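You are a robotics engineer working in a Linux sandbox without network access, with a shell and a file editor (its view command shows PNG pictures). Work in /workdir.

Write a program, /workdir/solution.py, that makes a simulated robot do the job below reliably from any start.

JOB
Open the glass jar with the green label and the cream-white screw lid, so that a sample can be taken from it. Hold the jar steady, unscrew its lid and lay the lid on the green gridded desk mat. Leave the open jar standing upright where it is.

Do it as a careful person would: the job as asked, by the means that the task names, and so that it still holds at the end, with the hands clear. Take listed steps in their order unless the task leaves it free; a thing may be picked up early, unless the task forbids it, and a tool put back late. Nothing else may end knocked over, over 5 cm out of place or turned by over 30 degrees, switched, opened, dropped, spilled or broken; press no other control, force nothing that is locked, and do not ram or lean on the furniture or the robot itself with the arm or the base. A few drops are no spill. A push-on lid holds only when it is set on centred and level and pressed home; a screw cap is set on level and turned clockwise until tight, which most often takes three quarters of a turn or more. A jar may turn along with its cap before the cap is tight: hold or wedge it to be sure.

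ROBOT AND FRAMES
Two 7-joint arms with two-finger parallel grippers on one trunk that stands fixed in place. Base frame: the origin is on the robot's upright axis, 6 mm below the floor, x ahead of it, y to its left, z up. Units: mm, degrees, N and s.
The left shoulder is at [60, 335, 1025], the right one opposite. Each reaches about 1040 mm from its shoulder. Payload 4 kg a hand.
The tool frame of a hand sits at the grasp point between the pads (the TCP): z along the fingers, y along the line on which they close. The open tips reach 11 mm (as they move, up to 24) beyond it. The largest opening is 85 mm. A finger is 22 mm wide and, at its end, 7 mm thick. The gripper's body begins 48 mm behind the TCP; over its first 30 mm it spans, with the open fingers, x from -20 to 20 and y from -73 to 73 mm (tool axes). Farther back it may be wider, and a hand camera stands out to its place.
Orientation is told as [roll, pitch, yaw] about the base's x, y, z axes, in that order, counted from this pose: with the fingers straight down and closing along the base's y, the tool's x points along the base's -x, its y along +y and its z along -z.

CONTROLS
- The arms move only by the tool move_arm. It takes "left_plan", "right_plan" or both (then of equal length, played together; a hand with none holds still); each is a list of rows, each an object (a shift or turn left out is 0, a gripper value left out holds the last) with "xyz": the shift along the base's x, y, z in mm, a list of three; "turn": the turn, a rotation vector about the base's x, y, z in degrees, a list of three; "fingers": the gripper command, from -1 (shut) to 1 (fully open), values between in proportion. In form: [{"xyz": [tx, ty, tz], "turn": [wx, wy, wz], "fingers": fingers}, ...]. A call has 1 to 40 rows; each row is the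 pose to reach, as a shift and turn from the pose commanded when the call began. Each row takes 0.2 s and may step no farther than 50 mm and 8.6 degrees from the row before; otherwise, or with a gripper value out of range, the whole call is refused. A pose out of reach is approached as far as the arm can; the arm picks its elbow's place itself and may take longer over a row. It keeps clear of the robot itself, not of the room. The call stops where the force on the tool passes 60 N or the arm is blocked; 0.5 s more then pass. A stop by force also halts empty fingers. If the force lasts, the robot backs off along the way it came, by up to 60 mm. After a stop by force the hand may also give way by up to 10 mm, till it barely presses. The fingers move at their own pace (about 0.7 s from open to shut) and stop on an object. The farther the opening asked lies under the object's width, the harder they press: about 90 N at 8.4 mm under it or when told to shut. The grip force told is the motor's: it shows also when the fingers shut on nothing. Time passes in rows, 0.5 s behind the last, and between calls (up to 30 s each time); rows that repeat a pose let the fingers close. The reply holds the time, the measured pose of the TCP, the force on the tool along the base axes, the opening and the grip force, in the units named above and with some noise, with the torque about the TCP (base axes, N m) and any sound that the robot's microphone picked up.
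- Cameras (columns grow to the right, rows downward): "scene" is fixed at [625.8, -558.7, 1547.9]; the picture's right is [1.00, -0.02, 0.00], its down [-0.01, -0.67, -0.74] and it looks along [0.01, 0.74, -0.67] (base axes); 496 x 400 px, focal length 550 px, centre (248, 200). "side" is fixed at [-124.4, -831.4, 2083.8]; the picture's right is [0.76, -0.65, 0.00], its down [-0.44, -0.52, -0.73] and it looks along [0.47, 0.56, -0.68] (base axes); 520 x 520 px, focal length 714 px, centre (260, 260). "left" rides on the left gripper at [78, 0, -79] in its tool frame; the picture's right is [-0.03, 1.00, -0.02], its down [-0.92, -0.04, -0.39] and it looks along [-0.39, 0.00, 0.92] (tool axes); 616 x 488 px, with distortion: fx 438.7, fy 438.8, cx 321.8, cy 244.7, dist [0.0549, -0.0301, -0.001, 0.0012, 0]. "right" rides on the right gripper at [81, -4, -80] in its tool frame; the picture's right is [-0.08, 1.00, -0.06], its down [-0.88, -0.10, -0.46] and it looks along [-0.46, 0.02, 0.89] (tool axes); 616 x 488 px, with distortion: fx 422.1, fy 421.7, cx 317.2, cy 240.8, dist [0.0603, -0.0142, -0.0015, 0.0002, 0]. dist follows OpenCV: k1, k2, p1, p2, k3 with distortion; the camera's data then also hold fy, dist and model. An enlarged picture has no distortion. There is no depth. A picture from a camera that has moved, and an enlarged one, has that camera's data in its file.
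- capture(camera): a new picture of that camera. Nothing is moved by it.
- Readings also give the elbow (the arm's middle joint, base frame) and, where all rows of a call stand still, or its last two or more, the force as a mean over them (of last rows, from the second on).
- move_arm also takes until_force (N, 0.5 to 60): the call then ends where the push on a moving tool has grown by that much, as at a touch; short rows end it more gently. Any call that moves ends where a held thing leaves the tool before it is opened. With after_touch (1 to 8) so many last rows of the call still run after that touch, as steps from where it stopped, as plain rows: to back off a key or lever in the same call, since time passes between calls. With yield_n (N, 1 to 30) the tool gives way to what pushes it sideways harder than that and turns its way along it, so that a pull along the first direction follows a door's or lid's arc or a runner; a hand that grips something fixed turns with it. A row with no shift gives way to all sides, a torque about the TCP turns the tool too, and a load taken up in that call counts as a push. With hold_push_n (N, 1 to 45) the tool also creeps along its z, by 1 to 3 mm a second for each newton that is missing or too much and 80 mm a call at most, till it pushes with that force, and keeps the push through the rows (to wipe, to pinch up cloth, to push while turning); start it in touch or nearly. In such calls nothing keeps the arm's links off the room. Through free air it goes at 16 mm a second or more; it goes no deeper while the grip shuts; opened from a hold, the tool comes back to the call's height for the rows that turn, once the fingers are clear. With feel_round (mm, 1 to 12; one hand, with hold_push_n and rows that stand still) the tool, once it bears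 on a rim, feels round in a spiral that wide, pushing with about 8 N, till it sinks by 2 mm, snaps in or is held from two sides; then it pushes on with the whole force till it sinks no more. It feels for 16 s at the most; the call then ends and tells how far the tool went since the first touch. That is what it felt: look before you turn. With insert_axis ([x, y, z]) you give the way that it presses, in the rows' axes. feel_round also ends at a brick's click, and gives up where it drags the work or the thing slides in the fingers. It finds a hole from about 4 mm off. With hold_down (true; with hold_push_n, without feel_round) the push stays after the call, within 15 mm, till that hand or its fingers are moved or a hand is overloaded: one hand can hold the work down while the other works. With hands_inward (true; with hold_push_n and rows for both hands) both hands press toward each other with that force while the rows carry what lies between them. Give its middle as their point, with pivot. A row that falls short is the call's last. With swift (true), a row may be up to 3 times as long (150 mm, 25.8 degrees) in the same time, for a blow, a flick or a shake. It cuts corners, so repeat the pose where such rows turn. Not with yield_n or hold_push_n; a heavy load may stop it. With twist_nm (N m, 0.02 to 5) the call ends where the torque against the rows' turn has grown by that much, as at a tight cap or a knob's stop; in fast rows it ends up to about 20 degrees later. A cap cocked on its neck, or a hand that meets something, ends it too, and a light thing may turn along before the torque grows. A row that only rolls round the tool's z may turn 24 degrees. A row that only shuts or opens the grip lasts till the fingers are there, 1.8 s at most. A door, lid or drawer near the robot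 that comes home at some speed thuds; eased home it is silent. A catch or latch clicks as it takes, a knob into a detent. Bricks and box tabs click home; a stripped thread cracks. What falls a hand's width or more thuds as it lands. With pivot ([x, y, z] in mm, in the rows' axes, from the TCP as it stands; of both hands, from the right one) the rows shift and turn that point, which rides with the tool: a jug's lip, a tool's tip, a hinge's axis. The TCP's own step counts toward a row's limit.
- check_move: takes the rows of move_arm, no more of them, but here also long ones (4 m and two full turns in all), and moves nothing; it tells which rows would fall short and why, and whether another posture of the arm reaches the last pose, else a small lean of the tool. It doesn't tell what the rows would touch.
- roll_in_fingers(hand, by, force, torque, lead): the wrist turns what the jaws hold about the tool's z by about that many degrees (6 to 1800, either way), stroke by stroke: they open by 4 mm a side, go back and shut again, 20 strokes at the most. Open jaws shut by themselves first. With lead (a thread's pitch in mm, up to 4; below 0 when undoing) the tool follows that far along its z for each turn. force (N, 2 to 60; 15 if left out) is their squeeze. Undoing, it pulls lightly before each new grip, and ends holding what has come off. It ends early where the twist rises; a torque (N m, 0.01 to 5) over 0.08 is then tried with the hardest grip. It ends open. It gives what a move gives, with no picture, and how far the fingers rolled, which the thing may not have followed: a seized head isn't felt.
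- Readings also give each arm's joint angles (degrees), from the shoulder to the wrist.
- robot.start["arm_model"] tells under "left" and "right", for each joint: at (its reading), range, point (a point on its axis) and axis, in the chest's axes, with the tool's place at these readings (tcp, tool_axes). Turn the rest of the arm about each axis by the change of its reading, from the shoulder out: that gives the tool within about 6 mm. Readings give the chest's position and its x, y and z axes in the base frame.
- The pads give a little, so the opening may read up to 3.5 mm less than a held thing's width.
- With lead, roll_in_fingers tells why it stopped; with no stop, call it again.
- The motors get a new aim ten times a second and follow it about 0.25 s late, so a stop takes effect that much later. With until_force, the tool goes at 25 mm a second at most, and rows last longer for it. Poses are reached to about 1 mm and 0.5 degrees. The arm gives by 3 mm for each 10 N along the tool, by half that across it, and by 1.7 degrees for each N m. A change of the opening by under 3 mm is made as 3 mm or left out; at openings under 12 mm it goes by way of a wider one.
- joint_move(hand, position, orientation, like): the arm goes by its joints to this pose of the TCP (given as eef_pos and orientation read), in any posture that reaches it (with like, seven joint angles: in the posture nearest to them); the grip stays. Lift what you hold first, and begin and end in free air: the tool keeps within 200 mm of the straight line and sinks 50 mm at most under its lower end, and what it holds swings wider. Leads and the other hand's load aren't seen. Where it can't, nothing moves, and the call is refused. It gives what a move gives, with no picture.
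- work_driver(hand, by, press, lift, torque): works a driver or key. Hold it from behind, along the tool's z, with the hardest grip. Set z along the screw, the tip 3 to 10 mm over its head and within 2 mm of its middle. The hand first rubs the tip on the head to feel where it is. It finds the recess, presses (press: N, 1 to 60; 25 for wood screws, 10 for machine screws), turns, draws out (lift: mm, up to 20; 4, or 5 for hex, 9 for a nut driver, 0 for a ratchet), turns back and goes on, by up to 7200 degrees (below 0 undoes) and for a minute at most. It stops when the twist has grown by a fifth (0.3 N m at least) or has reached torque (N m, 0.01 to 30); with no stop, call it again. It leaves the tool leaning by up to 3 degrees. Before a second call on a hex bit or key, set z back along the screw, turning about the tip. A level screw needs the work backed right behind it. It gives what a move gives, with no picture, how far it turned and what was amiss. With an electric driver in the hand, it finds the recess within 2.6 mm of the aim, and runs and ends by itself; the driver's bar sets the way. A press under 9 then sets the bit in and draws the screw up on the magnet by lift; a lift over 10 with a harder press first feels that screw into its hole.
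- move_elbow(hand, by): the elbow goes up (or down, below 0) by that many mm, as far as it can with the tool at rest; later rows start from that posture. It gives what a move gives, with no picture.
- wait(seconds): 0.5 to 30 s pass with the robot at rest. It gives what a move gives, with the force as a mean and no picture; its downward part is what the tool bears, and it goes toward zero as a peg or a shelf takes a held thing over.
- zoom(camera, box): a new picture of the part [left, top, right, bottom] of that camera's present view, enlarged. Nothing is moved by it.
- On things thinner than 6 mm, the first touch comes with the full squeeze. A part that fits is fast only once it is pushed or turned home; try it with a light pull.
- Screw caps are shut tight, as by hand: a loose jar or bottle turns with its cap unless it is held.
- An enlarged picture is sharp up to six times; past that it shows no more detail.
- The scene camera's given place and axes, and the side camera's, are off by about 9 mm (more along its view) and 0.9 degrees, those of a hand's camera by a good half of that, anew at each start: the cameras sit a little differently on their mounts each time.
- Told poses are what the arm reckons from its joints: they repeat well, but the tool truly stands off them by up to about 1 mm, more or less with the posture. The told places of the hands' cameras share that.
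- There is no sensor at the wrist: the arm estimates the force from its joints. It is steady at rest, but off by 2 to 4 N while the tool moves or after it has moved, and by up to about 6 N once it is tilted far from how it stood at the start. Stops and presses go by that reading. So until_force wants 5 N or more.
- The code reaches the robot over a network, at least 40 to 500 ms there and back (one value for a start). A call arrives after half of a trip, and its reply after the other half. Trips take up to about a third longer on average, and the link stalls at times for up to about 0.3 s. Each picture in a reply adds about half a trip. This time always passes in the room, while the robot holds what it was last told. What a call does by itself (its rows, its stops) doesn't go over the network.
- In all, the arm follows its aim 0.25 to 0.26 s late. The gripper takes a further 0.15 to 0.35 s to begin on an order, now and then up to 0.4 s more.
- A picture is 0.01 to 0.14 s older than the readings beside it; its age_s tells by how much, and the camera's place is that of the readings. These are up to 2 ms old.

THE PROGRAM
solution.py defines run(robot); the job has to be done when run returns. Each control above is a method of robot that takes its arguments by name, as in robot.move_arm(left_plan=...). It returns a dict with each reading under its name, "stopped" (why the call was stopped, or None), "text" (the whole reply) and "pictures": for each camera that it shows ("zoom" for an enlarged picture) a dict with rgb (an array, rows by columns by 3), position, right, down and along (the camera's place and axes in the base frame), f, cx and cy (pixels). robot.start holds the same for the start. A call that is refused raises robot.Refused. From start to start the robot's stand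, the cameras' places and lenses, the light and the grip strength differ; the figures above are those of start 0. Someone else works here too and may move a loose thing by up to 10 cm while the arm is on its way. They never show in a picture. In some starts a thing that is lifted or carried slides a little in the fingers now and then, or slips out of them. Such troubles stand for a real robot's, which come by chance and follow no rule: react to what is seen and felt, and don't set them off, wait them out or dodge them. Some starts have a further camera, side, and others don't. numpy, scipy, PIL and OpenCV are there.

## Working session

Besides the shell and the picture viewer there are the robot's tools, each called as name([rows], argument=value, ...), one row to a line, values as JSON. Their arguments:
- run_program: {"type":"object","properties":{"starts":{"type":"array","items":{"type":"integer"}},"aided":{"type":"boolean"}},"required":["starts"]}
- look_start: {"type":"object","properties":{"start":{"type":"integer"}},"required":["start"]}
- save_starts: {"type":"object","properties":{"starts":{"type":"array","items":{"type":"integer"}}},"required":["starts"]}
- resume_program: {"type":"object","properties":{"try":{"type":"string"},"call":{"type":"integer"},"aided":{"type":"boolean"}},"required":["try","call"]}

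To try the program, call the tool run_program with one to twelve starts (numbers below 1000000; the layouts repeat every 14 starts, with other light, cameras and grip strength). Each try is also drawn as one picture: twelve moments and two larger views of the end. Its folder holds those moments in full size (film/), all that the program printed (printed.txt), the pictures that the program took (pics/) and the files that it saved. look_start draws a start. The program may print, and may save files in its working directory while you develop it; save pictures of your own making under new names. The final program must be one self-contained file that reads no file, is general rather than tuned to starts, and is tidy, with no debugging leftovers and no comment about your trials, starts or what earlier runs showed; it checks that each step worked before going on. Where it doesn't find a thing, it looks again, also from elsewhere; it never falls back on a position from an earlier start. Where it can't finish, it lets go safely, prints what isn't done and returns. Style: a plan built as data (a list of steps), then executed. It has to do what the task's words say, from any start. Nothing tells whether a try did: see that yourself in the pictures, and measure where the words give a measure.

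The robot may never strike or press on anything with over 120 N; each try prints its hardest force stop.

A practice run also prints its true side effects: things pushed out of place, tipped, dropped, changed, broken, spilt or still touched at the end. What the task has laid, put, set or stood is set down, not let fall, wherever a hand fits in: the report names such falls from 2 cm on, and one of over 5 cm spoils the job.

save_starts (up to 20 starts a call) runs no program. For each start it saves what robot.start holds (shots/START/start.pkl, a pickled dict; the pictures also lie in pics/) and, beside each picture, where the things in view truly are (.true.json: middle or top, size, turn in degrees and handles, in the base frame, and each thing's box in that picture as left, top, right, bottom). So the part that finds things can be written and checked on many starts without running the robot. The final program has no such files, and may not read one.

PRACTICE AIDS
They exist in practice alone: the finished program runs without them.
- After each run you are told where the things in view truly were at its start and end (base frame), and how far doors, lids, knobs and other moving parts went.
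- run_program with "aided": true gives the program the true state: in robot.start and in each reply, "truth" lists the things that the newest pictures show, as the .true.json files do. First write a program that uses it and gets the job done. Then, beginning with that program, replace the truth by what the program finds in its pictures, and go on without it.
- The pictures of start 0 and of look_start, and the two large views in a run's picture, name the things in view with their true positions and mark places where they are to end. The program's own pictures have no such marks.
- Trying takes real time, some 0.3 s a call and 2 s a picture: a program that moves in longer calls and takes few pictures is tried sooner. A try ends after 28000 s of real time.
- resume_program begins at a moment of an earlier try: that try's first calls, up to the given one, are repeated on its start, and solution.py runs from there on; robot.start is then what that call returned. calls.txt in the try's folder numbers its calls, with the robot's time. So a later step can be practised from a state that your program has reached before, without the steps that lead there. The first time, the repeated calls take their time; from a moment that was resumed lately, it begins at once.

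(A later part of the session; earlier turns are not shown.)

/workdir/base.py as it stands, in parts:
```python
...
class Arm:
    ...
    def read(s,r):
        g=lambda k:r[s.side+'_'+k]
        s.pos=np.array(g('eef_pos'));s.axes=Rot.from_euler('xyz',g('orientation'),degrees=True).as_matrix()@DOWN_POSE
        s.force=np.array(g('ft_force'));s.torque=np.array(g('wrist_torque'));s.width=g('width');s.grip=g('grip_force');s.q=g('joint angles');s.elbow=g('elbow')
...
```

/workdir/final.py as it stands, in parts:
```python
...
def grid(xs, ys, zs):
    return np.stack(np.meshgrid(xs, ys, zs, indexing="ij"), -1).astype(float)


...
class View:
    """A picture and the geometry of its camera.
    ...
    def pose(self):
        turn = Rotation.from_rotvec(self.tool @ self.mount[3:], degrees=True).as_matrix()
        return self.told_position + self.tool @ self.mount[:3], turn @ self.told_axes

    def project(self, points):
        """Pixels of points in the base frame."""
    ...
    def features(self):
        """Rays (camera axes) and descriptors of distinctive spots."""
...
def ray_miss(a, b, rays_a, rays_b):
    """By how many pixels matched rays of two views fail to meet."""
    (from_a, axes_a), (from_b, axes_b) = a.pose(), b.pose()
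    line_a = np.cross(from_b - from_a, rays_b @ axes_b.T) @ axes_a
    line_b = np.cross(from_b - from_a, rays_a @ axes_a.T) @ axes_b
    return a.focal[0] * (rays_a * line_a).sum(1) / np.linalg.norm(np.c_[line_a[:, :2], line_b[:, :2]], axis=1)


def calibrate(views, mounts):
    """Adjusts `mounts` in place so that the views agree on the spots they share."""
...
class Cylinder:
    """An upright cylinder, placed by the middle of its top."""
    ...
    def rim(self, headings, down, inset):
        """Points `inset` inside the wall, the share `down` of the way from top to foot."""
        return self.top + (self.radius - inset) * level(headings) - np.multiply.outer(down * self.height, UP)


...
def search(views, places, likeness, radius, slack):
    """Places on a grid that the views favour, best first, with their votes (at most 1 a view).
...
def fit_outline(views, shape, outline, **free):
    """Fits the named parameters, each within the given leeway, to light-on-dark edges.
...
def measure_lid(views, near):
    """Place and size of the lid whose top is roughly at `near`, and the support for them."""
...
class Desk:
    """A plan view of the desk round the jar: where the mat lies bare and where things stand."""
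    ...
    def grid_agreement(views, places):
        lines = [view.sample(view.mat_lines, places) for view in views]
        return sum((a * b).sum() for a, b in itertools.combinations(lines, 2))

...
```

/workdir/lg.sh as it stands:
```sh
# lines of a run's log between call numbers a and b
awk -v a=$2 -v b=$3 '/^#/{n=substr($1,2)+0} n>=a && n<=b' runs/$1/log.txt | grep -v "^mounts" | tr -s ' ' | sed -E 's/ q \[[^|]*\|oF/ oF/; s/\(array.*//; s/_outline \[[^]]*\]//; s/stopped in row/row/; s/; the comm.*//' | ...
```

View /workdir/runs/048_start43014/film.png

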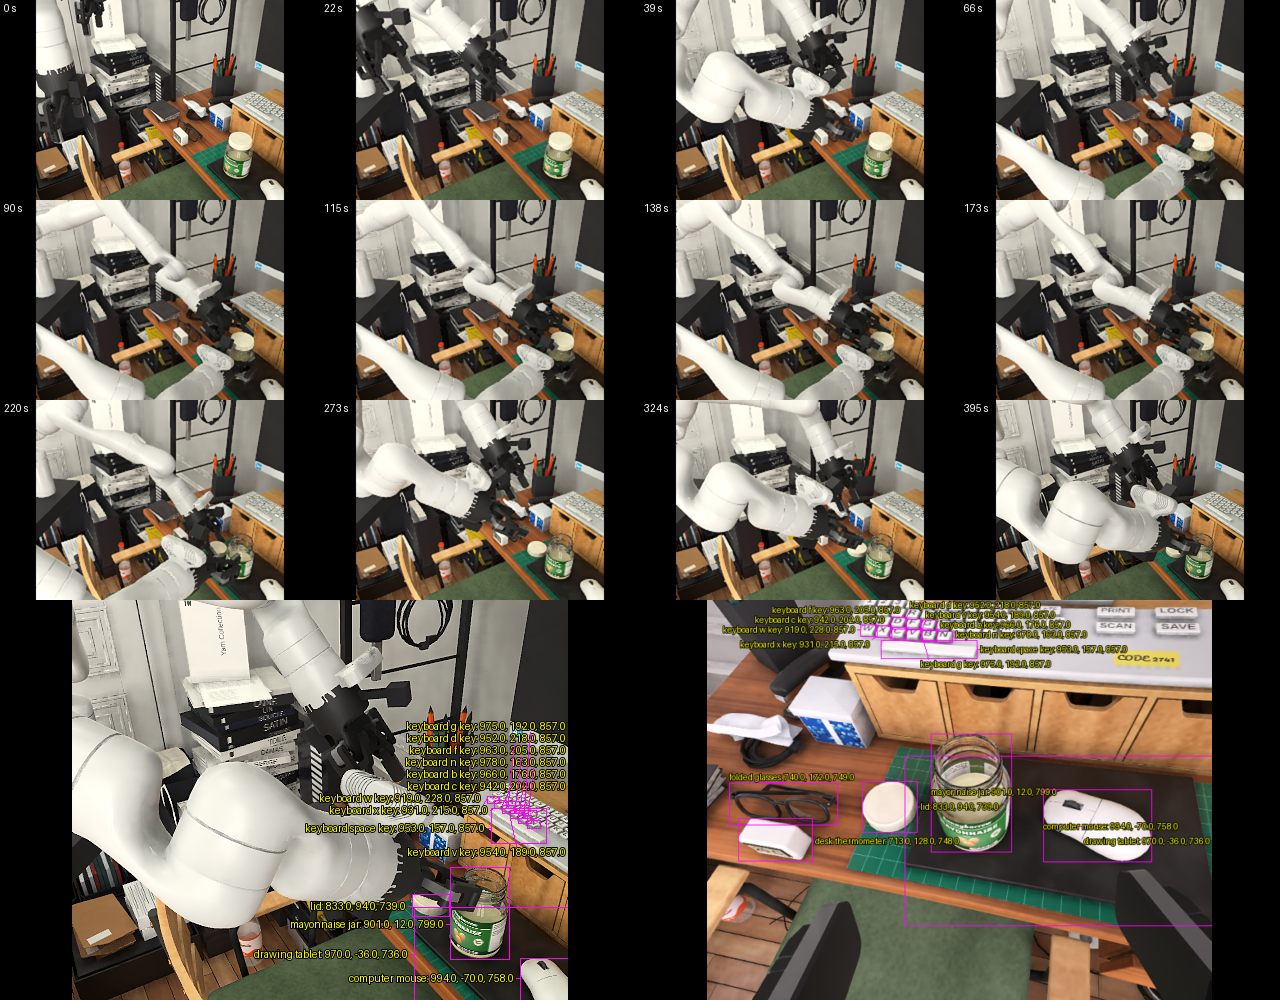

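```bash
cd /workdir && cat runs/048_start43014/pics/202_left.json | head -c 900; echo; cat > ovl.py <<'E'
import sys,json,glob,pickle,re,numpy as np,cv2
from PIL import Image
import final as S
def load(run,name):
    d=f'runs/{run}/';D=pickle.load(open(d+'d.pkl','rb'));j=json.load(open(d+f'pics/{name}.json'))
    j['rgb']=np.array(Image.open(d+f'pics/{name}.png').convert('RGB'));a=int('right' in name)
    ref=[v for v in D['views'] if v['arm']==a][0]
    C=np.array([ref[k] for k in('right','down','along')]).T;C1=np.array([j[k] for k in('right','down','along')]).T
    return S.View(j,D['mounts'][a],C1@C.T@ref['tool'])
def crop(v,lids,outline=S.lid_outline,size=420):
    c=v.project(lids[0].top-8*S.UP);r=int(v.focal[0]*52/np.linalg.norm(lids[0].top-v.told_position));k=size/(2*r)
    M=np.array([[k,0,-(c[0]-r)*k],[0,k,-(c[1]-r)*k]]);im=cv2.warpAffine(v.rgb,M,(size,size),flags=cv2.INTER_CUBIC)
    for lid,col in zip(lids,[(255,0,0),(0,0,255)]):
        for run in outline(lid,v.pose()[0]):
            for p in v.project(lid.rim(*run)): cv2.circle(im,tuple(np.round(M@np.r_[p,1]).astype(int)),1,col,-1)
    return im
E
python - <<'E'
from ovl import *
R='048_start43014'
import os
names=sorted(n[:-4] for n in os.listdir(f'runs/{R}/pics') if n.endswith('png'));print(names[:30])
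a=S.Cylinder(895.6,12.9,861.6,30.95,17.8);b=S.Cylinder(836.5,98.3,751.4,30.95,17.8);t=S.Cylinder(833,94,747,30.95,16)
i=names.index('075_left')
ims=[crop(load(R,n),[a]) for n in names[i-7:i-4]]
ims2=[crop(load(R,n),[b]) for n in ('202_left','203_right','210_right')]
Image.fromarray(np.vstack([np.hstack(ims),np.hstack(ims2)])).save('o43014.png')
E
```

```text
{"position": [789.7, 58.2, 1092.7], "right": [-0.3174, -0.9483, 0.002], "down": [-0.9338, 0.3122, -0.1749], "along": [0.1652, -0.0574, -0.9846], "f": 454.4, "cx": 312.2, "cy": 256.6, "fy": 453.6, "dist": [0.007, -0.0165, 0.0001, -0.0002, 0], "model": "radial", "age_s": 0.09}
['000_left', '000_right', '000_scene', '000_side', '001_left', '002_right', '003_left', '004_right', '007_left', '008_right', '009_scene', '011_left', '014_left', '016_left', '018_right', '021_right', '023_right', '026_left', '042_left', '044_right', '053_left', '054_right', '056_left', '057_right', '075_left', '076_right', '179_left', '180_right', '191_left', '192_right']
```

View /workdir/o43014.png

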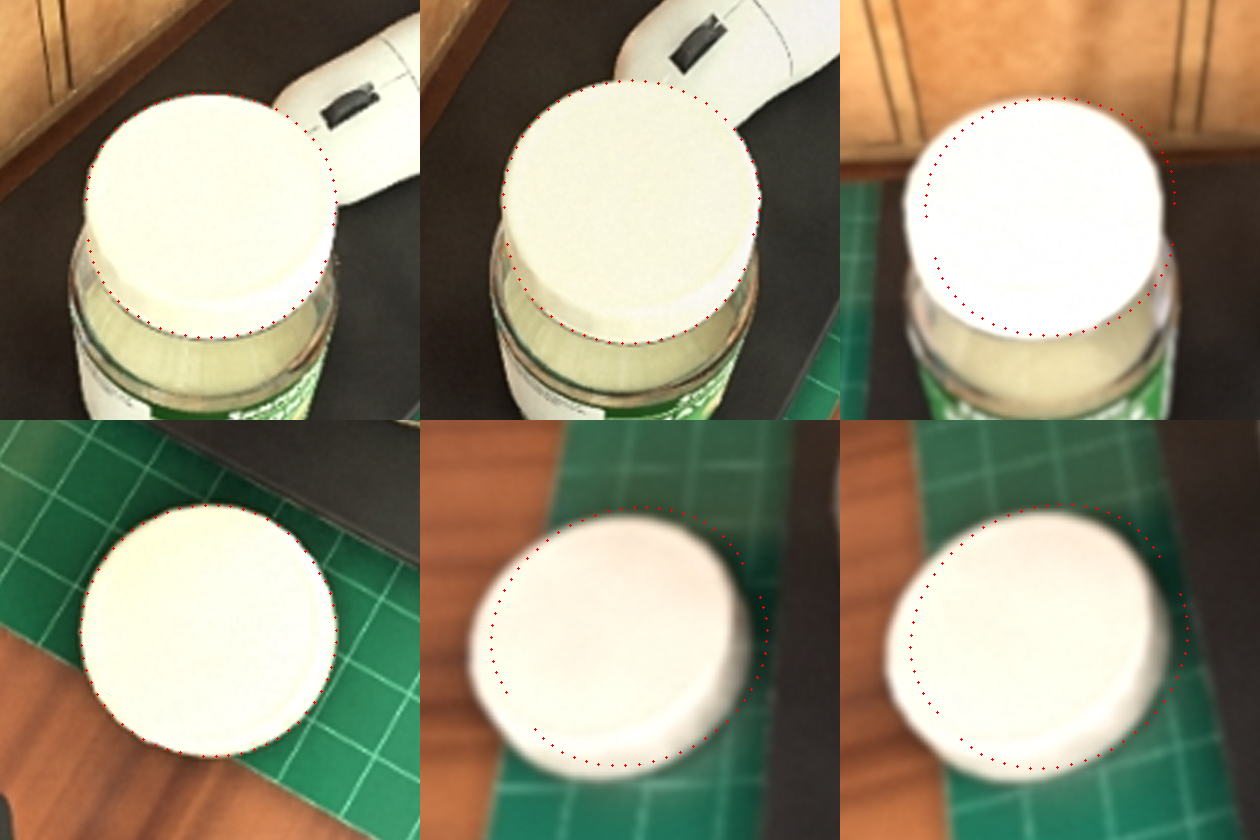

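```bash
cd /workdir && cat > cal2.py <<'E'
import sys,pickle,itertools,glob,numpy as np,cv2
import final as S
np.set_printoptions(suppress=True,precision=2,linewidth=200)
def views(run):
    D=pickle.load(open(f'runs/{run}/d.pkl','rb'));M=np.zeros((2,6))
    V=[S.View(v,M[v['arm']],v['tool']) for v in D['views']]
    for v,d in zip(V,D['views']): v.arm=d['arm']
    return V,M,D
def pairs(V,ratio=0.8,minn=8):
    P=[]
    for (i,a),(j,b) in itertools.combinations(enumerate(V),2):
        (ra,da),(rb,db)=a.features,b.features
        if not len(ra) or not len(rb) or np.linalg.norm(a.told_position-b.told_position)<30: continue
        m=[m for m,s in cv2.BFMatcher().knnMatch(da,db,k=2) if m.distance<ratio*s.distance]
        ra,rb=ra[[x.queryIdx for x in m]],rb[[x.trainIdx for x in m]]
        g=(np.linalg.norm(ra-rb,axis=1)>0.01)&(abs(S.ray_miss(a,b,ra,rb))<20)
        if g.sum()>=minn: P.append((i,j,a,b,ra[g],rb[g]))
    return P
if __name__=='__main__':
    V,M,D=views(sys.argv[1]);print(len(V),[(v.arm,len(v.features[0])) for v in V[:15]])
    P=pairs(V[:15]);M[:]=D['mounts']
    def rep():
        for kind in (0,0),(1,1),(0,1):
            print(kind,' '.join(f"{i}-{j}:{len(ra)}/{np.median(abs(S.ray_miss(a,b,ra,rb))):.1f}" for i,j,a,b,ra,rb in P if tuple(sorted((a.arm,b.arm)))==kind))
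    print(M.ravel());rep()
    for n in 15,21,29:
        M[:]=0;S.calibrate(V[:n],M);print(n,M.ravel())
E
python cal2.py 048_start43014
```

```text
69 [(0, 1351), (1, 1166), (0, 1500), (1, 1500), (0, 1500), (0, 1243), (0, 1120), (1, 1493), (1, 1066), (1, 1500), (0, 1355), (0, 970), (1, 1469), (0, 1005), (1, 1474)]
[-3.72 -1.41 -0.88 -0.53  0.7   0.12 -2.73 -0.09  0.39 -0.12 -0.    0.72]
(0, 0) 0-2:119/0.4 0-4:89/0.4 0-5:90/0.6 0-6:78/0.6 0-10:10/0.8 0-11:11/1.1 0-13:10/1.6 2-4:169/0.3 2-5:91/0.4 2-6:62/0.4 2-10:43/0.6 2-11:24/0.6 2-13:29/0.5 4-5:167/0.6 4-6:61/0.5 4-10:35/0.6 4-11:23/0.9 4-13:24/0.7 5-6:125/0.7 5-10:52/0.4 5-11:29/1.3 5-13:26/1.5 6-10:23/0.2 6-11:26/0.4 6-13:35/0.6 10-11:198/0.5 10-13:200/0.5
(1, 1) 1-3:62/0.8 1-7:85/1.0 1-8:32/0.9 1-9:78/0.5 3-7:161/0.4 3-8:43/0.7 3-9:39/1.0 3-12:40/0.8 3-14:37/1.0 7-8:120/0.6 7-9:66/0.4 7-12:22/1.5 7-14:28/4.3 8-9:97/0.5 9-12:48/1.2 9-14:21/7.3 12-14:144/0.5
(0, 1) 0-3:8/0.6 0-7:12/4.0 0-9:15/1.3 0-12:8/4.2 0-14:8/6.4 1-6:10/11.2 1-11:10/2.4 1-13:9/1.3 2-3:48/0.8 2-7:34/0.3 2-8:19/1.0 2-9:9/2.0 2-12:27/3.3 2-14:9/7.1 3-4:31/1.1 3-5:15/1.1 3-10:33/1.6 3-11:20/1.5 3-13:16/1.6 4-7:11/0.6 4-9:8/0.5 4-12:23/6.5 4-14:23/1.9 5-9:9/1.2 5-12:13/1.9 6-9:24/1.5 6-12:19/4.4 8-10:9/2.1 9-10:26/1.4 9-11:23/1.3 9-13:36/1.3 10-12:49/2.3 10-14:14/3.8 11-12:21/5.5 12-13:25/4.3 13-14:11/4.2
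15 [-4.68 -1.41 -0.64 -0.54  0.8   0.12 -3.02  0.61  2.77 -0.1   0.01  0.76]
21 [-4.44 -1.4   0.1  -0.53  0.78  0.1  -2.46  1.64  3.97 -0.06 -0.06  0.79]
29 [-4.71 -1.34 -0.36 -0.53  0.82  0.09 -4.06  4.42  6.04  0.02  0.04  0.85]
```

```bash
cd /workdir && cat > cal3.py <<'E'
from cal2 import *
from scipy.optimize import least_squares
def solve(P,M,sp=(4,0.4),tols=(6,3,1.5,0.7)):
    spread=np.tile([sp[0]]*3+[sp[1]]*3,2)
    def res(g,t):
        M.flat=g;ms=[S.ray_miss(*p[2:])/t for p in P]
        return np.concatenate([g/spread]+[np.sign(m)*np.sqrt(np.log1p(m*m)*min(1,40/len(m))) for m in ms])
    for t in tols:
        r=least_squares(res,M.flatten(),x_scale=spread,args=(t,));M.flat=r.x
    return r.cost
def rep(P):
    return [np.round(np.median(np.concatenate([abs(S.ray_miss(*p[2:])) for p in P if tuple(sorted((p[2].arm,p[3].arm)))==kind])),2).item() for kind in ((0,0),(1,1),(0,1))]
if __name__=='__main__':
    V,M,D=views(sys.argv[1]);P=pairs(V[:15])
    for v in V[:2]: print(v.focal,v.centre,v.distortion*100,v.rgb.shape)
    for sp,tols in (((4,.4),(6,3,1.5,.7)),((20,2),(20,10,6,3,1.5,.7)),((50,10),(50,20,10,6,3,1.5,.7))):
        M[:]=0;c=solve(P,M,sp,tols);print(sp,round(c),M.ravel(),rep(P))
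E
python cal3.py 048_start43014; for s in 41001 42009 44021 45026 46011 47017 48026 49003 50020 51024 52019; do python - <<E
from cal3 import *
V,M,D=views('048_start$s');P=pairs(V[:15]);M[:]=D['mounts'];print($s,M.ravel(),rep(P),V[0].distortion[:2]*100,V[1].distortion[:2]*100)
E
done; cat runs/048_start43014/pics/044_right.json
```

```text
[454.4 453.6] [311.7 256.1] [ 0.7  -1.65  0.01 -0.02  0.  ] (488, 616, 3)
[392.6 392.3] [318.4 239. ] [ 8.07 -0.57 -0.1   0.02  0.  ] (488, 616, 3)
(4, 0.4) 1957 [-4.68 -1.41 -0.64 -0.54  0.8   0.12 -3.02  0.61  2.77 -0.1   0.01  0.76] [0.5, 0.73, 1.49]
(20, 2) 1951 [-4.8  -1.41 -0.69 -0.54  0.81  0.12 -3.12  0.62  2.84 -0.1   0.02  0.77] [0.51, 0.73, 1.48]
(50, 10) 1951 [-4.81 -1.41 -0.69 -0.54  0.81  0.12 -3.12  0.62  2.85 -0.1   0.02  0.77] [0.51, 0.73, 1.48]
41001 [-0.13  3.23  1.19 -0.14 -0.08 -0.41  5.99  4.95 -7.13 -0.01  0.03 -0.39] [0.4, 0.5, 0.96] [ 7.41 -1.56] [ 4.61 -2.34]
42009 [-0.92  3.66  5.49  0.43 -0.1   0.37  0.21 -0.66  5.89  0.1  -0.5  -0.02] [0.5, 0.55, 1.0] [ 4.23 -3.32] [ 1.22 -0.71]
44021 [ 1.57 -0.67 -5.89  0.09  0.39  0.24 -0.79 -3.4   2.23  0.37  0.23  0.12] [0.4, 0.47, 0.73] [ 6.42 -1.04] [ 8.08 -0.86]
45026 [-0.58 -4.46  0.31 -0.22 -0.08  0.14 -2.48  2.02  0.94  0.23  0.19 -0.42] [0.46, 0.48, 1.31] [ 0.96 -0.2 ] [ 1.41 -2.11]
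46011 [ 3.78 -0.21 -6.88 -0.51 -0.01 -0.27 -2.68 -4.17  4.3  -0.02  0.25 -0.21] [0.46, 0.62, 1.97] [ 5.68 -2.  ] [0.91 0.32]
47017 [-1.87  1.81  2.5   0.05 -0.07 -0.85 -2.36  1.11 -0.17  0.2  -0.42  0.22] [0.43, 0.42, 0.72] [ 3.84 -2.01] [ 1.71 -0.03]
48026 [-6.24 -5.04 -6.78  0.35 -0.27 -0.21 -5.21 -3.46 -7.1  -0.19  0.51  0.48] [0.46, 0.5, 1.07] [ 4.85 -1.87] [ 5.06 -0.32]
49003 [-0.49 -0.54 -0.52  0.03  0.19  0.06  0.73 -0.12 -5.04  0.15  0.02 -0.16] [0.46, 0.65, 0.78] [ 7.02 -1.46] [ 5.87 -0.98]
50020 [ 4.43 -0.24 -7.45  0.17 -0.11 -0.19 -2.17 -0.34  3.98 -0.03  0.24 -0.36] [0.46, 0.5, 0.72] [3.23 0.48] [ 4.1  -0.71]
51024 [-0.8   1.2  -1.33  0.28 -0.39  0.1  -4.69  4.71  8.23 -0.06  0.51 -0.49] [0.37, 0.65, 1.05] [ 2.92 -1.17] [ 5.06 -0.84]
52019 [-5.15 -1.82  0.9   0.47 -0.01  0.19 -0.51  0.6   7.82  0.42 -0.52 -0.01] [0.44, 0.56, 1.09] [ 3.68 -2.31] [ 3.85 -1.81]
{"position": [780.9, -104.0, 1086.5], "right": [0.6894, -0.7214, -0.0662], "down": [-0.6434, -0.5676, -0.5138], "along": [0.333, 0.3968, -0.8553], "f": 392.6, "cx": 318.9, "cy": 239.5, "fy": 392.3, "dist": [0.0807, -0.0057, -0.001, 0.0002, 0], "model": "radial", "age_s": 0.089}
```

```bash
cd /workdir && python - <<'E'
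from cal3 import *
V,M,D=views('048_start43014');P=pairs(V[:15]);PA=pairs(V[:40])
def inl(P): return [int(sum((abs(S.ray_miss(*p[2:]))<0.7).sum() for p in P if tuple(sorted((p[2].arm,p[3].arm)))==k)) for k in ((0,0),(1,1),(0,1))]
def lidq(): 
    l,q=S.measure_lid([V[11],V[13],V[14]] if V[13].arm==0 else V[12:15],np.array([896,12,855.]));return l.top,round(2*l.radius,1),round(l.height,1),round(q,2)
print([(i,v.arm,v.told_position.round().tolist()) for i,v in enumerate(V[:17])])
M[:]=D['mounts'];print('run',M.ravel(),inl(P),lidq())
M[:]=0;c=solve(P,M);print('15',round(c),M.ravel(),inl(P),lidq())
M[:]=0;c=solve(PA,M);print('40',round(c),M.ravel(),inl(P),lidq())
c=solve(P,M,tols=(0.7,));print('15 from 40',round(c),M.ravel(),inl(P),lidq())
E
```

```text
[(0, 0, [339.0, 186.0, 1174.0]), (1, 1, [433.0, -178.0, 1073.0]), (2, 0, [432.0, 163.0, 1132.0]), (3, 1, [434.0, -163.0, 1131.0]), (4, 0, [471.0, 79.0, 1156.0]), (5, 0, [544.0, 80.0, 1190.0]), (6, 0, [580.0, 152.0, 1206.0]), (7, 1, [473.0, -80.0, 1153.0]), (8, 1, [544.0, -81.0, 1187.0]), (9, 1, [580.0, -151.0, 1203.0]), (10, 0, [738.0, 36.0, 1121.0]), (11, 0, [779.0, 63.0, 1105.0]), (12, 1, [781.0, -104.0, 1086.0]), (13, 0, [779.0, 63.0, 1105.0]), (14, 1, [802.0, -163.0, 1005.0]), (15, 0, [779.0, 63.0, 1106.0]), (16, 1, [835.0, -101.0, 940.0])]
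run [-3.72 -1.41 -0.88 -0.53  0.7   0.12 -2.73 -0.09  0.39 -0.12 -0.    0.72] [1100, 566, 165] (array([894.54,  13.34, 863.11]), np.float64(62.0), np.float64(15.6), np.float64(0.75))
15 1957 [-4.68 -1.41 -0.64 -0.54  0.8   0.12 -3.02  0.61  2.77 -0.1   0.01  0.76] [1087, 549, 181] (array([894.23,  13.53, 863.4 ]), np.float64(61.5), np.float64(17.0), np.float64(0.85))
40 13515 [-3.56 -1.31 -0.26 -0.51  0.74  0.05 -4.86  5.36  6.7   0.02  0.14  0.88] [1091, 421, 171] (array([895.55,  13.03, 862.62]), np.float64(62.1), np.float64(16.4), np.float64(0.94))
15 from 40 1957 [-4.68 -1.41 -0.64 -0.54  0.8   0.12 -3.02  0.61  2.77 -0.1   0.01  0.76] [1087, 549, 181] (array([894.23,  13.53, 863.4 ]), np.float64(61.5), np.float64(17.0), np.float64(0.85))
```

```bash
cd /workdir && cat > cal4.py <<'E'
from cal3 import *
from scipy.spatial.transform import Rotation as Rot
V,M,D=views(sys.argv[1]);N=int(sys.argv[2]);V=V[:N];P=pairs(V)
for v in V: v.p0,v.a0=v.told_position.copy(),v.told_axes.copy()
def run(model):
    n={'none':0,'intr':8,'base':6,'view':6*N}[model]
    spread=np.r_[np.tile([4]*3+[.4]*3,2),{'none':[],'intr':[.02,.02,.02,.05]*2,'base':[3]*3+[.3]*3,'view':([1.5]*3+[.15]*3)*N}[model]]
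    def misses(g):
        M.flat=g[:12];e=g[12:]
        for i,v in enumerate(V):
            v.told_position,v.told_axes=v.p0,v.a0
            if model=='view' or (model=='base' and v.arm):
                x=e[6*i:6*i+6] if model=='view' else e;R=Rot.from_rotvec(x[3:],degrees=True).as_matrix()
                v.told_position=(v.p0 if model=='view' else R@(v.p0-[600,0,1000])+[600,0,1000])+x[:3];v.told_axes=R@v.a0
            pose=S.View.pose(v);v.pose=lambda pose=pose:pose
        def fix(v,r):
            if model!='intr': return r
            k=e[4*v.arm:4*v.arm+4];xy=r[:,:2]*(1+k[0])+k[1:3];return np.c_[xy*(1+k[3]*(xy**2).sum(1,keepdims=True)),r[:,2]]
        return [S.ray_miss(a,b,fix(a,ra),fix(b,rb)) for i,j,a,b,ra,rb in P]
    def res(g,t): return np.concatenate([g/spread]+[np.sign(m)*np.sqrt(np.log1p((m/t)**2)*min(1,40/len(m))) for m in misses(g)])
    g=np.zeros(12+n)
    for t in (6,3,1.5,.7): r=least_squares(res,g,x_scale=spread,args=(t,),max_nfev=15);g=r.x
    ms=misses(g)
    print(model,round(r.cost),g[:12],[int(sum((abs(m)<.7).sum() for m,p in zip(ms,P) if tuple(sorted((p[2].arm,p[3].arm)))==k)) for k in ((0,0),(1,1),(0,1))])
    if model=='view':
        for i,v in enumerate(V): print('  ',i,v.arm,g[12+6*i:18+6*i])
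    elif n: print('  ',g[12:]*(100 if model=='intr' else 1))
for m in sys.argv[3:]: run(m)
E
python cal4.py 048_start43014 17 none intr base view; python cal4.py 048_start48026 17 none intr base; grep -h age_s runs/048_start43014/pics/0[0-7]*_right.json | sed 's/.*age_s/age_s/' | tr '\n' ' '; sh lg.sh 048_start43014 15 50 | grep -v "FIT\|SEARCH" | cut -c1-110
```

```text
none 2347 [-4.97 -1.36 -0.92 -0.53  0.82  0.11 -2.6   1.2   3.31 -0.08 -0.03  0.78] [1218, 670, 218]
intr 2305 [-5.15 -1.34 -3.94 -0.45  0.52  0.15 -2.    0.88  0.61 -0.11  0.47  0.8 ] [1218, 682, 253]
   [-0.49  0.18 -0.83 -0.26 -0.75  0.07  0.82 -0.09]
base 2169 [-3.58 -1.35  0.59 -0.52  0.72  0.09 -3.76 -0.53  2.65 -0.09  0.04  0.34] [1244, 744, 327]
   [ 5.33 -0.05 -2.03  0.21  0.11 -0.31]
view 2097 [-3.32 -1.54 -2.12 -0.48  0.67 -0.15 -2.72 -0.01  3.77 -0.25 -0.03  0.58] [1279, 891, 339]
   0 0 [-1.   -0.45 -1.02 -0.05  0.04 -0.08]
   1 1 [ 0.65 -0.54  0.6   0.   -0.01  0.04]
   2 0 [ 0.16  0.27 -0.16  0.03  0.11 -0.01]
   3 1 [ 1.69 -0.47  0.41 -0.03 -0.   -0.06]
   4 0 [-0.62 -0.11 -1.22  0.01  0.04  0.09]
   5 0 [-0.33  0.23 -0.6  -0.06  0.03  0.03]
   6 0 [-0.78  0.66 -0.75 -0.07  0.05 -0.04]
   7 1 [-0.14 -0.35 -0.13  0.01 -0.03 -0.03]
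   8 1 [-0.22  0.31 -1.02  0.14  0.03  0.04]
   9 1 [ 0.72 -0.09  0.36  0.24 -0.03  0.18]
   10 0 [0.43 0.45 0.85 0.04 0.04 0.08]
   11 0 [-0.77  0.43  0.27 -0.01  0.01  0.01]
   12 1 [ 1.04 -0.35  0.3  -0.08  0.05 -0.21]
   13 0 [-0.66  0.71  0.37 -0.02  0.01 -0.04]
   14 1 [ 0.86 -0.39 -0.04 -0.01 -0.02 -0.14]
   15 0 [-1.13 -0.03  0.84  0.04 -0.04  0.  ]
   16 1 [ 0.11 -0.27  0.91 -0.05 -0.04 -0.13]
none 2306 [-6.69 -4.96 -7.31  0.36 -0.23 -0.22 -5.07 -2.84 -6.66 -0.16  0.48  0.48] [1102, 650, 439]
intr 2291 [-6.15 -4.51 -9.79  0.24 -0.42 -0.27 -4.62 -2.77 -7.82 -0.2   0.61  0.45] [1101, 648, 458]
   [-0.5  -0.33 -0.43  0.18 -0.25 -0.08  0.23 -0.1 ]
base 2225 [-5.61 -5.03 -6.18  0.35 -0.35 -0.19 -4.75 -4.22 -7.03 -0.21  0.43  0.23] [1165, 694, 516]
   [ 2.5  -0.13 -1.14  0.19  0.05 -0.17]
age_s": 0.088} age_s": 0.088} age_s": 0.11} age_s": 0.092} age_s": 0.09} age_s": 0.085} age_s": 0.106} age_s": 0.089} age_s": 0.114} age_s": 0.086} age_s": 0.093} #16 15.0 r n9 [0. 0. 0.] p [ 540.4 -149.9 1100.3] F [-0.4 1.8 0.7] Tz -0.03 w 85.2/0 oF [ 0.5 0.1 -0.5] ow 85.
#18 17.3 r n8 [0. 0. 0.] p [ 540.4 -149.1 1100.3] F [1.8 1.4 1.8] Tz -0.07 w 85.2/0 oF [ 0.7 0.2 -0.7] ow 85.2
#20 19.7 r n8 [0. 0. 0.] p [ 540.6 -149.6 1099.6] F [ 0.9 -0.9 1.2] Tz 0.08 w 85.2/0 oF [ 0.7 0.2 -0.9] ow 85.
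#22 22.4 l n9 [ 202.1 -115. -92.2] p [ 742.3 34.2 1007.7] F [ 1.6 1.9 -0.4] Tz -0.18 w 85.2/0 oF [2.8 0.2 1. ]
#24 23.7 l n2 [ 8.5 17.4 -6.9] p [ 750.6 52.1 1001. ] F [ 0.8 0.7 -0.7] Tz -0.03 w 85.2/0 oF [2.5 0.8 0.8] ow 
#25 ELBOW left [750.6, 51.8, 1001.3] q [ 16 39 -17 76 39 31 -40] e [ 313. 264. 1354.] 
#26 26.0 l n2 [ 8.5 17.4 -6.9] p [759. 69.2 993.9] F [ 1. 0. -0.2] Tz -0.08 w 85.2/0 oF [2.7 0.9 2. ] ow 85.2 
#27 ELBOW left [758.7, 69.7, 994.4] q [ 9 42 -23 68 26 39 -16] e [ 339. 294. 1338.] 
#28 28.2 r n2 [ 50.3 12. -24.6] p [ 590.4 -138.3 1076. ] F [0.5 0.4 1.1] Tz 0.06 w 85.2/0 oF [ 1.6 0.3 -0.3] o
#29 29.2 r n2 [ 50.3 12. -24.6] p [ 640.9 -125.5 1050.8] F [2.6 1.7 1.6] Tz 0.18 w 85.2/0 oF [ 1.9 0.8 -0.9] o
#30 ELBOW right [640.8, -125.9, 1050.9] q [ 1 21 -23 93 13 30 -11] e [ 211. -332. 1418.] 
#31 31.1 r n2 [ 50.3 12. -24.6] p [ 691.5 -114.4 1026.3] F [1. 0.5 0.9] Tz 0.03 w 85.2/0 oF [ 2.1 0.8 -0.2] ow
#32 ELBOW right [691.2, -114.0, 1026.2] q [ -4 29 -26 92 -2 20 16] e [ 260. -351. 1394.] 
#33 33.6 r n2 [ 50.3 12. -24.6] p [ 741.8 -102.2 1000.8] F [2.9 1.4 2.4] Tz 0.18 w 85.2/0 oF [ 1. 0.7 -0.3] ow
#34 ELBOW right [741.0, -101.4, 1001.7] q [ 6 35 -3 87 -60 26 78] e [ 301. -309. 1369.] 
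#35 37.7 r n2 [ 50.3 12. -24.6] p [791.3 -89.9 977.3] F [1.4 1.9 1.5] Tz 0.05 w 85.2/0 oF [ 1.2 0.7 -0.4] ow 8
#36 ELBOW right [791.6, -90.3, 976.9] q [ -1 46 -12 76 -63 30 93] e [ 362. -343. 1318.] 
#39 48.3 r n2 [ 12.4 -6.9 -22. ] p [804.3 -96.6 954.8] F [4. 1.1 2.6] Tz 0.34 w 85.2/0 oF [ 1.2 1.4 -0.4] ow 8
#40 ELBOW right [804.2, -96.6, 955.0] q [ -7 53 -17 75 -76 35 114] e [ 391. -379. 1280.] 
#41 50.4 r n2 [ 12.4 -6.9 -22. ] p [ 816.7 -103.1 934.3] F [3.1 2.4 2.3] Tz 0.37 w 85.2/0 oF [ 0.4 1.4 -0.7] o
#42 ELBOW right [816.4, -103.1, 932.9] q [ -9 60 -14 71 -85 46 126] e [ 419. -391. 1235.] 
#43 52.6 r n2 [ 12.4 -6.9 -22. ] p [ 828.7 -111. 911.3] F [4.4 0.7 2.3] Tz 0.66 w 85.2/0 oF [ 0.1 1.3 -0.3] ow
#44 ELBOW right [828.6, -110.7, 911.0] q [ -9 69 -10 63 -89 59 130] e [ 446. -395. 1179.] 
#47 55.5 r n4 [ 33.4 61.5 -65. ] p [862.3 -49. 847. ] F [3.2 1.3 0.9] Tz 0.52 w 85.2/0 oF [ 0.3 1.4 -0.2] ow 8
#50 58.4 r n2 [ 14.4 26.5 -35. ] p [876.6 -22.1 810.2] F [4.1 2. 1.8] Tz 0.58 w 85.2/0 oF [ 0.2 1.5 -0.2] ow 8
```

```bash
cd /workdir && ls runs/*/d.pkl | wc -l; ls runs/*/d.pkl | sed 's/runs.//; s/.d.pkl//' | tr '\n' ' '; ls shots | tr '\n' ' '; nproc; python - <<'E'
import json,glob
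T={}
for f in glob.glob('shots/*/pics/*.true.json')+glob.glob('shots/*/*.true.json'):
    L=int(f.split('/')[1])%14;j=json.load(open(f));j=j if isinstance(j,list) else j.get('things',j)
    for t in j:
        if t['name'] in('lid','mayonnaise jar'): T.setdefault(L,{})[t['name']]=(t['centre'],t['foot_top_z'],t['size'])
import pickle
for f in glob.glob('runs/*/d.pkl'):
    L=int(f.split('start')[1].split('/')[0])%14
for L in sorted(T): print(L,T[L])
E
```

```text
72
007_start20 007_start21 007_start24 007_start26 007_start29 007_start30 007_start31 007_start32 008_start0 008_start5 009_start2 009_start4 009_start7 010_start43 010_start45 010_start48 010_start50 010_start51 010_start52 010_start53 010_start54 010_start55 012_start45 012_start52 012_start55 012_start56 012_start69 012_start83 013_start100 013_start101 013_start102 013_start103 013_start104 013_start105 013_start106 013_start107 013_start108 013_start109 013_start110 013_start113 016_start106 016_start113 017_start106 017_start107 017_start109 017_start56 019_start101 019_start104 019_start107 019_start109 019_start110 019_start56 020_start109 022_start205 026_start5199 027_start205 027_start5199 027_start7321 030_start22409 030_start29407 048_start41001 048_start42009 048_start43014 048_start44021 048_start45026 048_start46011 048_start47017 048_start48026 048_start49003 048_start50020 048_start51024 048_start52019 0 1 10 11 12 13 14 15 16 17 18 19 2 3 4 5 6 7 8 9 2
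0 {'mayonnaise jar': ([859.0, -45.0, 836.0], [775.0, 897.0], [86.0, 86.0, 122.0])}
1 {'mayonnaise jar': ([767.0, -4.0, 792.0], [736.0, 847.0], [74.0, 74.0, 111.0])}
2 {'mayonnaise jar': ([700.0, -15.0, 804.0], [740.0, 867.0], [82.0, 82.0, 127.0]), 'lid': ([700.0, -15.0, 862.0], [853.0, 870.0], [70.0, 69.0, 17.0])}
3 {'mayonnaise jar': ([903.0, -14.0, 819.0], [760.0, 878.0], [85.0, 85.0, 118.0])}
4 {'mayonnaise jar': ([859.0, -83.0, 836.0], [774.0, 898.0], [86.0, 86.0, 124.0])}
5 {'mayonnaise jar': ([841.0, 0.0, 820.0], [764.0, 876.0], [75.0, 75.0, 112.0]), 'lid': ([841.0, 0.0, 871.0], [864.0, 879.0], [64.0, 63.0, 15.0])}
6 {'mayonnaise jar': ([896.0, 12.0, 799.0], [740.0, 857.0], [74.0, 74.0, 118.0])}
7 {'mayonnaise jar': ([881.0, 109.0, 904.0], [832.0, 975.0], [84.0, 84.0, 143.0])}
8 {'mayonnaise jar': ([881.0, 26.0, 822.0], [764.0, 880.0], [80.0, 80.0, 116.0])}
9 {'mayonnaise jar': ([808.0, 19.0, 836.0], [776.0, 896.0], [79.0, 79.0, 119.0]), 'lid': ([808.0, 19.0, 891.0], [883.0, 899.0], [67.0, 67.0, 16.0])}
10 {'mayonnaise jar': ([894.0, 46.0, 839.0], [780.0, 898.0], [80.0, 80.0, 118.0])}
11 {'mayonnaise jar': ([874.0, 38.0, 816.0], [756.0, 876.0], [83.0, 83.0, 120.0])}
12 {'mayonnaise jar': ([794.0, 10.0, 905.0], [837.0, 973.0], [82.0, 82.0, 136.0])}
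13 {'mayonnaise jar': ([871.0, 43.0, 843.0], [781.0, 904.0], [88.0, 88.0, 123.0])}
```

```bash
cd /workdir && sed -i "s/in('048','030','027','019')\]/in('048','030','027','019') and 'touch_down' in open(f[:-5]+'log.txt').read()]/" cal5.py && timeout 575 python cal5.py
```

```text
none rms xyz [0.9  0.81 1.01] max [1.72 1.49 2.03] refit z rms/max 1.0 3.4 q mean [0.95 0.94 0.91 0.93] min [0.74 0.71 0.73 0.38] | 43014 [-0.54  0.94  1.07  0.74  0.71  0.73  0.7   3.38]
shift rms xyz [1.28 0.89 1.59] max [4.09 1.88 5.07] refit z rms/max 1.0 1.8 q mean [0.96 0.93 0.93 0.95] min [0.82 0.61 0.79 0.39] | 43014 [-4.09  0.69  5.07  0.95  0.61  0.97  1.    1.09]
nolever rms xyz [1.08 0.85 1.3 ] max [3.41 1.6  2.83] refit z rms/max 0.9 1.7 q mean [0.95 0.94 0.93 0.95] min [0.82 0.66 0.76 0.43] | 43014 [-3.41  0.76  2.83  0.94  0.66  0.98  1.    0.02]
lever rms xyz [1.06 0.9  1.34] max [3.22 1.91 3.  ] refit z rms/max 0.8 1.5 q mean [0.96 0.93 0.93 0.95] min [0.82 0.66 0.76 0.36] | 43014 [-3.22  1.06  3.    0.95  0.66  0.98  1.    0.11]
lever2 rms xyz [1.09 0.91 1.32] max [3.17 1.93 2.61] refit z rms/max 0.9 1.6 q mean [0.96 0.93 0.93 0.95] min [0.82 0.68 0.75 0.36] | 43014 [-3.17  1.04  2.61  0.94  0.68  0.99  1.    0.06]
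```

```bash
cd /workdir && python - <<'E'
import pickle
s=pickle.load(open('shots/0/start.pkl','rb'));print(s['arm_model']['left'])
for k in (1,2,3,6): 
    t=pickle.load(open(f'shots/{k}/start.pkl','rb'));print(t['left_joint angles'],t['right_joint angles'])
E
grep -o "SPOT \[[^]]*\]" runs/048*/log.txt runs/030*/log.txt | awk '{print $1,$NF}' | sed 's/runs.//; s/.log.txt:SPOT//' | tr '\n' ' '
```

```text
{'at': [-5.12, 12.9, -35.02, 78.91, 7.34, 90.47, 150.85], 'range': [[-175.0, 175.0], [-126.0, 126.0], [-175.0, 175.0], [2.0, 145.0], [-175.0, 175.0], [-117.0, 117.0], [-175.0, 175.0]], 'point': [[60.0, 330.0, -128.4], [59.5, 335.4, 0.0], [105.8, 345.9, 205.1], [149.5, 344.6, 411.0], [328.4, 237.5, 413.4], [420.8, 185.7, 414.3], [420.6, 185.5, 246.8]], 'axis': [[0.0, 0.0, -1.0], [-0.0892, 0.996, 0.0], [0.2224, 0.0199, 0.9747], [0.4842, 0.8655, -0.1282], [0.8732, -0.4873, 0.008], [0.4873, 0.8732, -0.0004], [-0.0003, -0.0003, -1.0]], 'slides': [False, False, False, False, False, False, False], 'tcp': [420.6, 185.5, 104.8], 'tool_axes': [[-1.0, 0.0003, 0.0003], [0.0003, 1.0, -0.0003], [-0.0003, -0.0003, -1.0]]}
[-5.4, 10.2, -29.7, 89.3, 5.1, 81.8, 155.4] [-34.5, 33.4, -75.4, 84.3, 32.3, 86.7, 139.8]
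[-9.7, 29.4, -45.9, 76.5, 20.9, 82.5, 144.9] [-16.2, 19.1, -54.9, 84.4, 15.6, 84.6, 141.3]
[-25.8, 18.5, -63.6, 85.5, 16.5, 86.1, 142.2] [-8.0, 15.0, -41.2, 80.0, 9.8, 88.7, 147.5]
[-28.5, 34.9, -67.4, 89.1, 32.7, 77.9, 137.8] [-13.2, 12.7, -41.6, 88.7, 8.5, 81.8, 151.0]
048_start41001 767.9] 048_start42009 766.2] 048_start43014 725.5] 048_start43014 725.5] 048_start44021 756.8] 048_start45026 729.7] 048_start46011 818.4] 048_start47017 756.1] 048_start48026 ] 048_start49003 750.6] 048_start50020 827.6] 048_start51024 755.2] 048_start52019 765.2] 030_start22409 ] 030_start29407 822.7] 
```

```bash
cd /workdir && cat > cal6.py <<'E'
from cal5 import *
AM=pickle.load(open('shots/0/start.pkl','rb'))['arm_model']
def jac(side,q,cam):
    m=AM[side];R=np.eye(3);t=np.array([0,0,1024.7]);J=[]
    for at,p,a,x in zip(m['at'],np.array(m['point']),np.array(m['axis']),q):
        J.append(np.r_[np.cross(np.radians(R@a),cam-(R@p+t)),R@a])
        Q=Rot.from_rotvec(a*(x-at),degrees=True).as_matrix();t=t+R@(p-Q@p);R=R@Q
    return np.array(J).T,R@m['tcp']+t
MODELS={'none':(0,0,0),'lever':(1.5,.12,0),'j03':(0,0,.03),'j06':(0,0,.06),'j15':(0,0,.15)}
MAT={0:767,1:727.5,2:732.3,3:752,4:766,5:755.5,6:731.5,7:823,8:756,9:767,10:772,11:748,12:828,13:773}
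def one(run):
    V,M,D=views(run);P=pairs(V[:13]);out={};L=int(run.split('start')[1])%14
    log=open(f'runs/{run}/log.txt').read()
    g0=np.array([float(x) for x in re.search(r"FIT#\d+ lid_outline \[.*?\] \[(.*?)\]",log)[1].split()])
    L=min(TR,key=lambda k:np.linalg.norm(np.array(TR[k])-g0));t=np.array(TR[L])+[0,0,3.2]
    s0=pickle.load(open(f'shots/{L}/start.pkl','rb'));q={'l':s0['left_joint angles'],'r':s0['right_joint angles']};ev={}
    for m in re.finditer(r"^#(\d+) (?:ELBOW (\w)|[\d.]+ (\w)).* q \[(.*?)\]",log,re.M): ev[int(m[1])]=(m[2] or m[3],[float(x) for x in m[4].split()])
    caps=[]
    for n in range(1,max(ev)+3):
        if n in ev: q[ev[n][0]]=ev[n][1]
        else: caps.append(dict(q))
    caps=caps[2:6]+caps[7:];assert len(caps)==len(V),(run,len(caps),len(V))
    for v,c in zip(V,caps): v.J,tcp=jac(('left','right')[v.arm],c['lr'[v.arm]],v.told_position)
    m=re.search(r"touch_down.*?FIT#\d+ lid_outline \[.*?\] \[(.*?)\]",log[log.rindex('touch_down'):],re.S);g1=np.array([float(x) for x in m[1].split()])
    for name,(ss,st,sj) in MODELS.items():
        spread=np.r_[np.tile([4]*3+[.4]*3,2),([ss]*3+[st]*3)*2,[sj]*14];act=spread>0
        def put(x,VV):
            g=np.zeros(38);g[act]=x;M.flat=g[:12]
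            for v in VV:
                p,a=S.View.pose(v);e=g[12+6*v.arm:18+6*v.arm];j=v.J@g[24+7*v.arm:31+7*v.arm]
                pose=(p+e[:3]+j[:3]+np.cross(np.radians(e[3:]),p-[700,0,1000]),Rot.from_rotvec(e[3:]+j[3:],degrees=True).as_matrix()@a);v.pose=lambda pose=pose:pose
            return g
        def res(x,tol):
            put(x,V[:13]);ms=[S.ray_miss(*p[2:])/tol for p in P]
            return np.concatenate([x/spread[act]]+[np.sign(m)*np.sqrt(np.log1p(m*m)*min(1,40/len(m))) for m in ms])
        x=np.zeros(act.sum())
        for tol in 6,3,1.5,.7: r=least_squares(res,x,x_scale=spread[act],args=(tol,),ftol=1e-4);x=r.x
        g=put(x,V)
        lid,q=S.fit_outline(V[10:13],S.Cylinder(*g0,35,17),S.lid_outline,x=8,y=8,z=10,radius=4)
        lid,q=S.fit_outline(V[10:13],lid,S.lid_outline,x=5,y=5,z=7,radius=3,height=3)
        q2=S.fit_outline(V[15:17],lid,S.lid_outline,x=5,y=5)[1]
        l3,q3=S.fit_outline(V[17:19],lid,S.lid_outline,x=7,y=7,z=5)
        l4,q4=S.fit_outline(V[-2:],S.replace(lid,x=g1[0],y=g1[1],z=g1[2]),S.lid_outline,x=10,y=10,z=10)
        near=np.arange(-200,200,2)
        dz=max(np.arange(-9,9,1),key=lambda z:S.Desk.grid_agreement(V[10:13],S.grid(lid.x+near,lid.y+near,[MAT[L]+z])))
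        out[name]=np.r_[lid.top-t,q,q2,q3,q4,l3.z-t[2],dz,l4.z-l4.height-MAT[L]-dz,r.cost]
    return run,out
if __name__=='__main__':
    runs=[f.split('/')[1] for f in sorted(glob.glob('runs/*/d.pkl')) if f.split('/')[1][:3] in('048','030','027')]
    R=dict(Pool(2).map(one,runs,1));pickle.dump(R,open('cal6.pkl','wb'))
    for n in MODELS:
        A=np.array([R[r][n] for r in R]);E=A[:,[0,1,2,7,8,9]];print(n,'rms xyz,refit,desk,lid-desk',np.sqrt((E**2).mean(0)),'max',abs(E).max(0),'q mean',A[:,3:7].mean(0),'min',A[:,3:7].min(0),'cost %.0f'%A[:,10].mean(),'\n   43014',R['048_start43014'][n])
E
timeout 575 python cal6.py
```

```text
none rms xyz,refit,desk,lid-desk [1.   0.8  1.1  1.06 2.22 3.95] max [ 1.79  1.49  2.14  3.05  6.   14.16] q mean [0.95 0.94 0.9  0.92] min [0.73 0.72 0.74 0.38] cost 1586 
   43014 [  -0.65    0.85    1.14    0.73    0.72    0.74    0.67    3.05   -6.      7.1  1465.04]
lever rms xyz,refit,desk,lid-desk [1.19 0.93 1.42 0.83 1.61 3.94] max [ 3.3   1.85  3.06  1.53  3.   15.58] q mean [0.96 0.93 0.93 0.94] min [0.87 0.66 0.76 0.41] cost 1553 
   43014 [  -3.3     1.14    3.06    0.95    0.66    0.98    1.     -0.02    3.     -2.35 1348.99]
j03 rms xyz,refit,desk,lid-desk [0.72 0.91 1.06 0.87 1.16 2.52] max [1.4  1.77 1.99 1.66 2.   9.88] q mean [0.96 0.97 0.93 0.94] min [0.87 0.88 0.79 0.43] cost 1555 
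   43014 [  -1.4     1.59    1.99    0.95    0.88    0.79    1.      0.59    2.      0.52 1373.03]
j06 rms xyz,refit,desk,lid-desk [0.68 1.01 1.29 1.14 1.19 2.67] max [ 1.3   2.01  2.57  1.82  2.   10.47] q mean [0.96 0.97 0.94 0.94] min [0.87 0.92 0.8  0.46] cost 1551 
   43014 [  -0.52    1.2     2.57    0.94    0.98    0.96    1.      1.82    1.      1.14 1347.83]
j15 rms xyz,refit,desk,lid-desk [0.83 1.3  1.56 1.44 1.33 1.35] max [1.52 2.41 3.18 2.57 2.   3.82] q mean [0.96 0.97 0.93 0.94] min [0.87 0.91 0.79 0.43] cost 1548 
   43014 [  -0.41   -0.85    3.18    0.95    0.98    0.98    1.      2.57    2.      1.3  1331.59]
```

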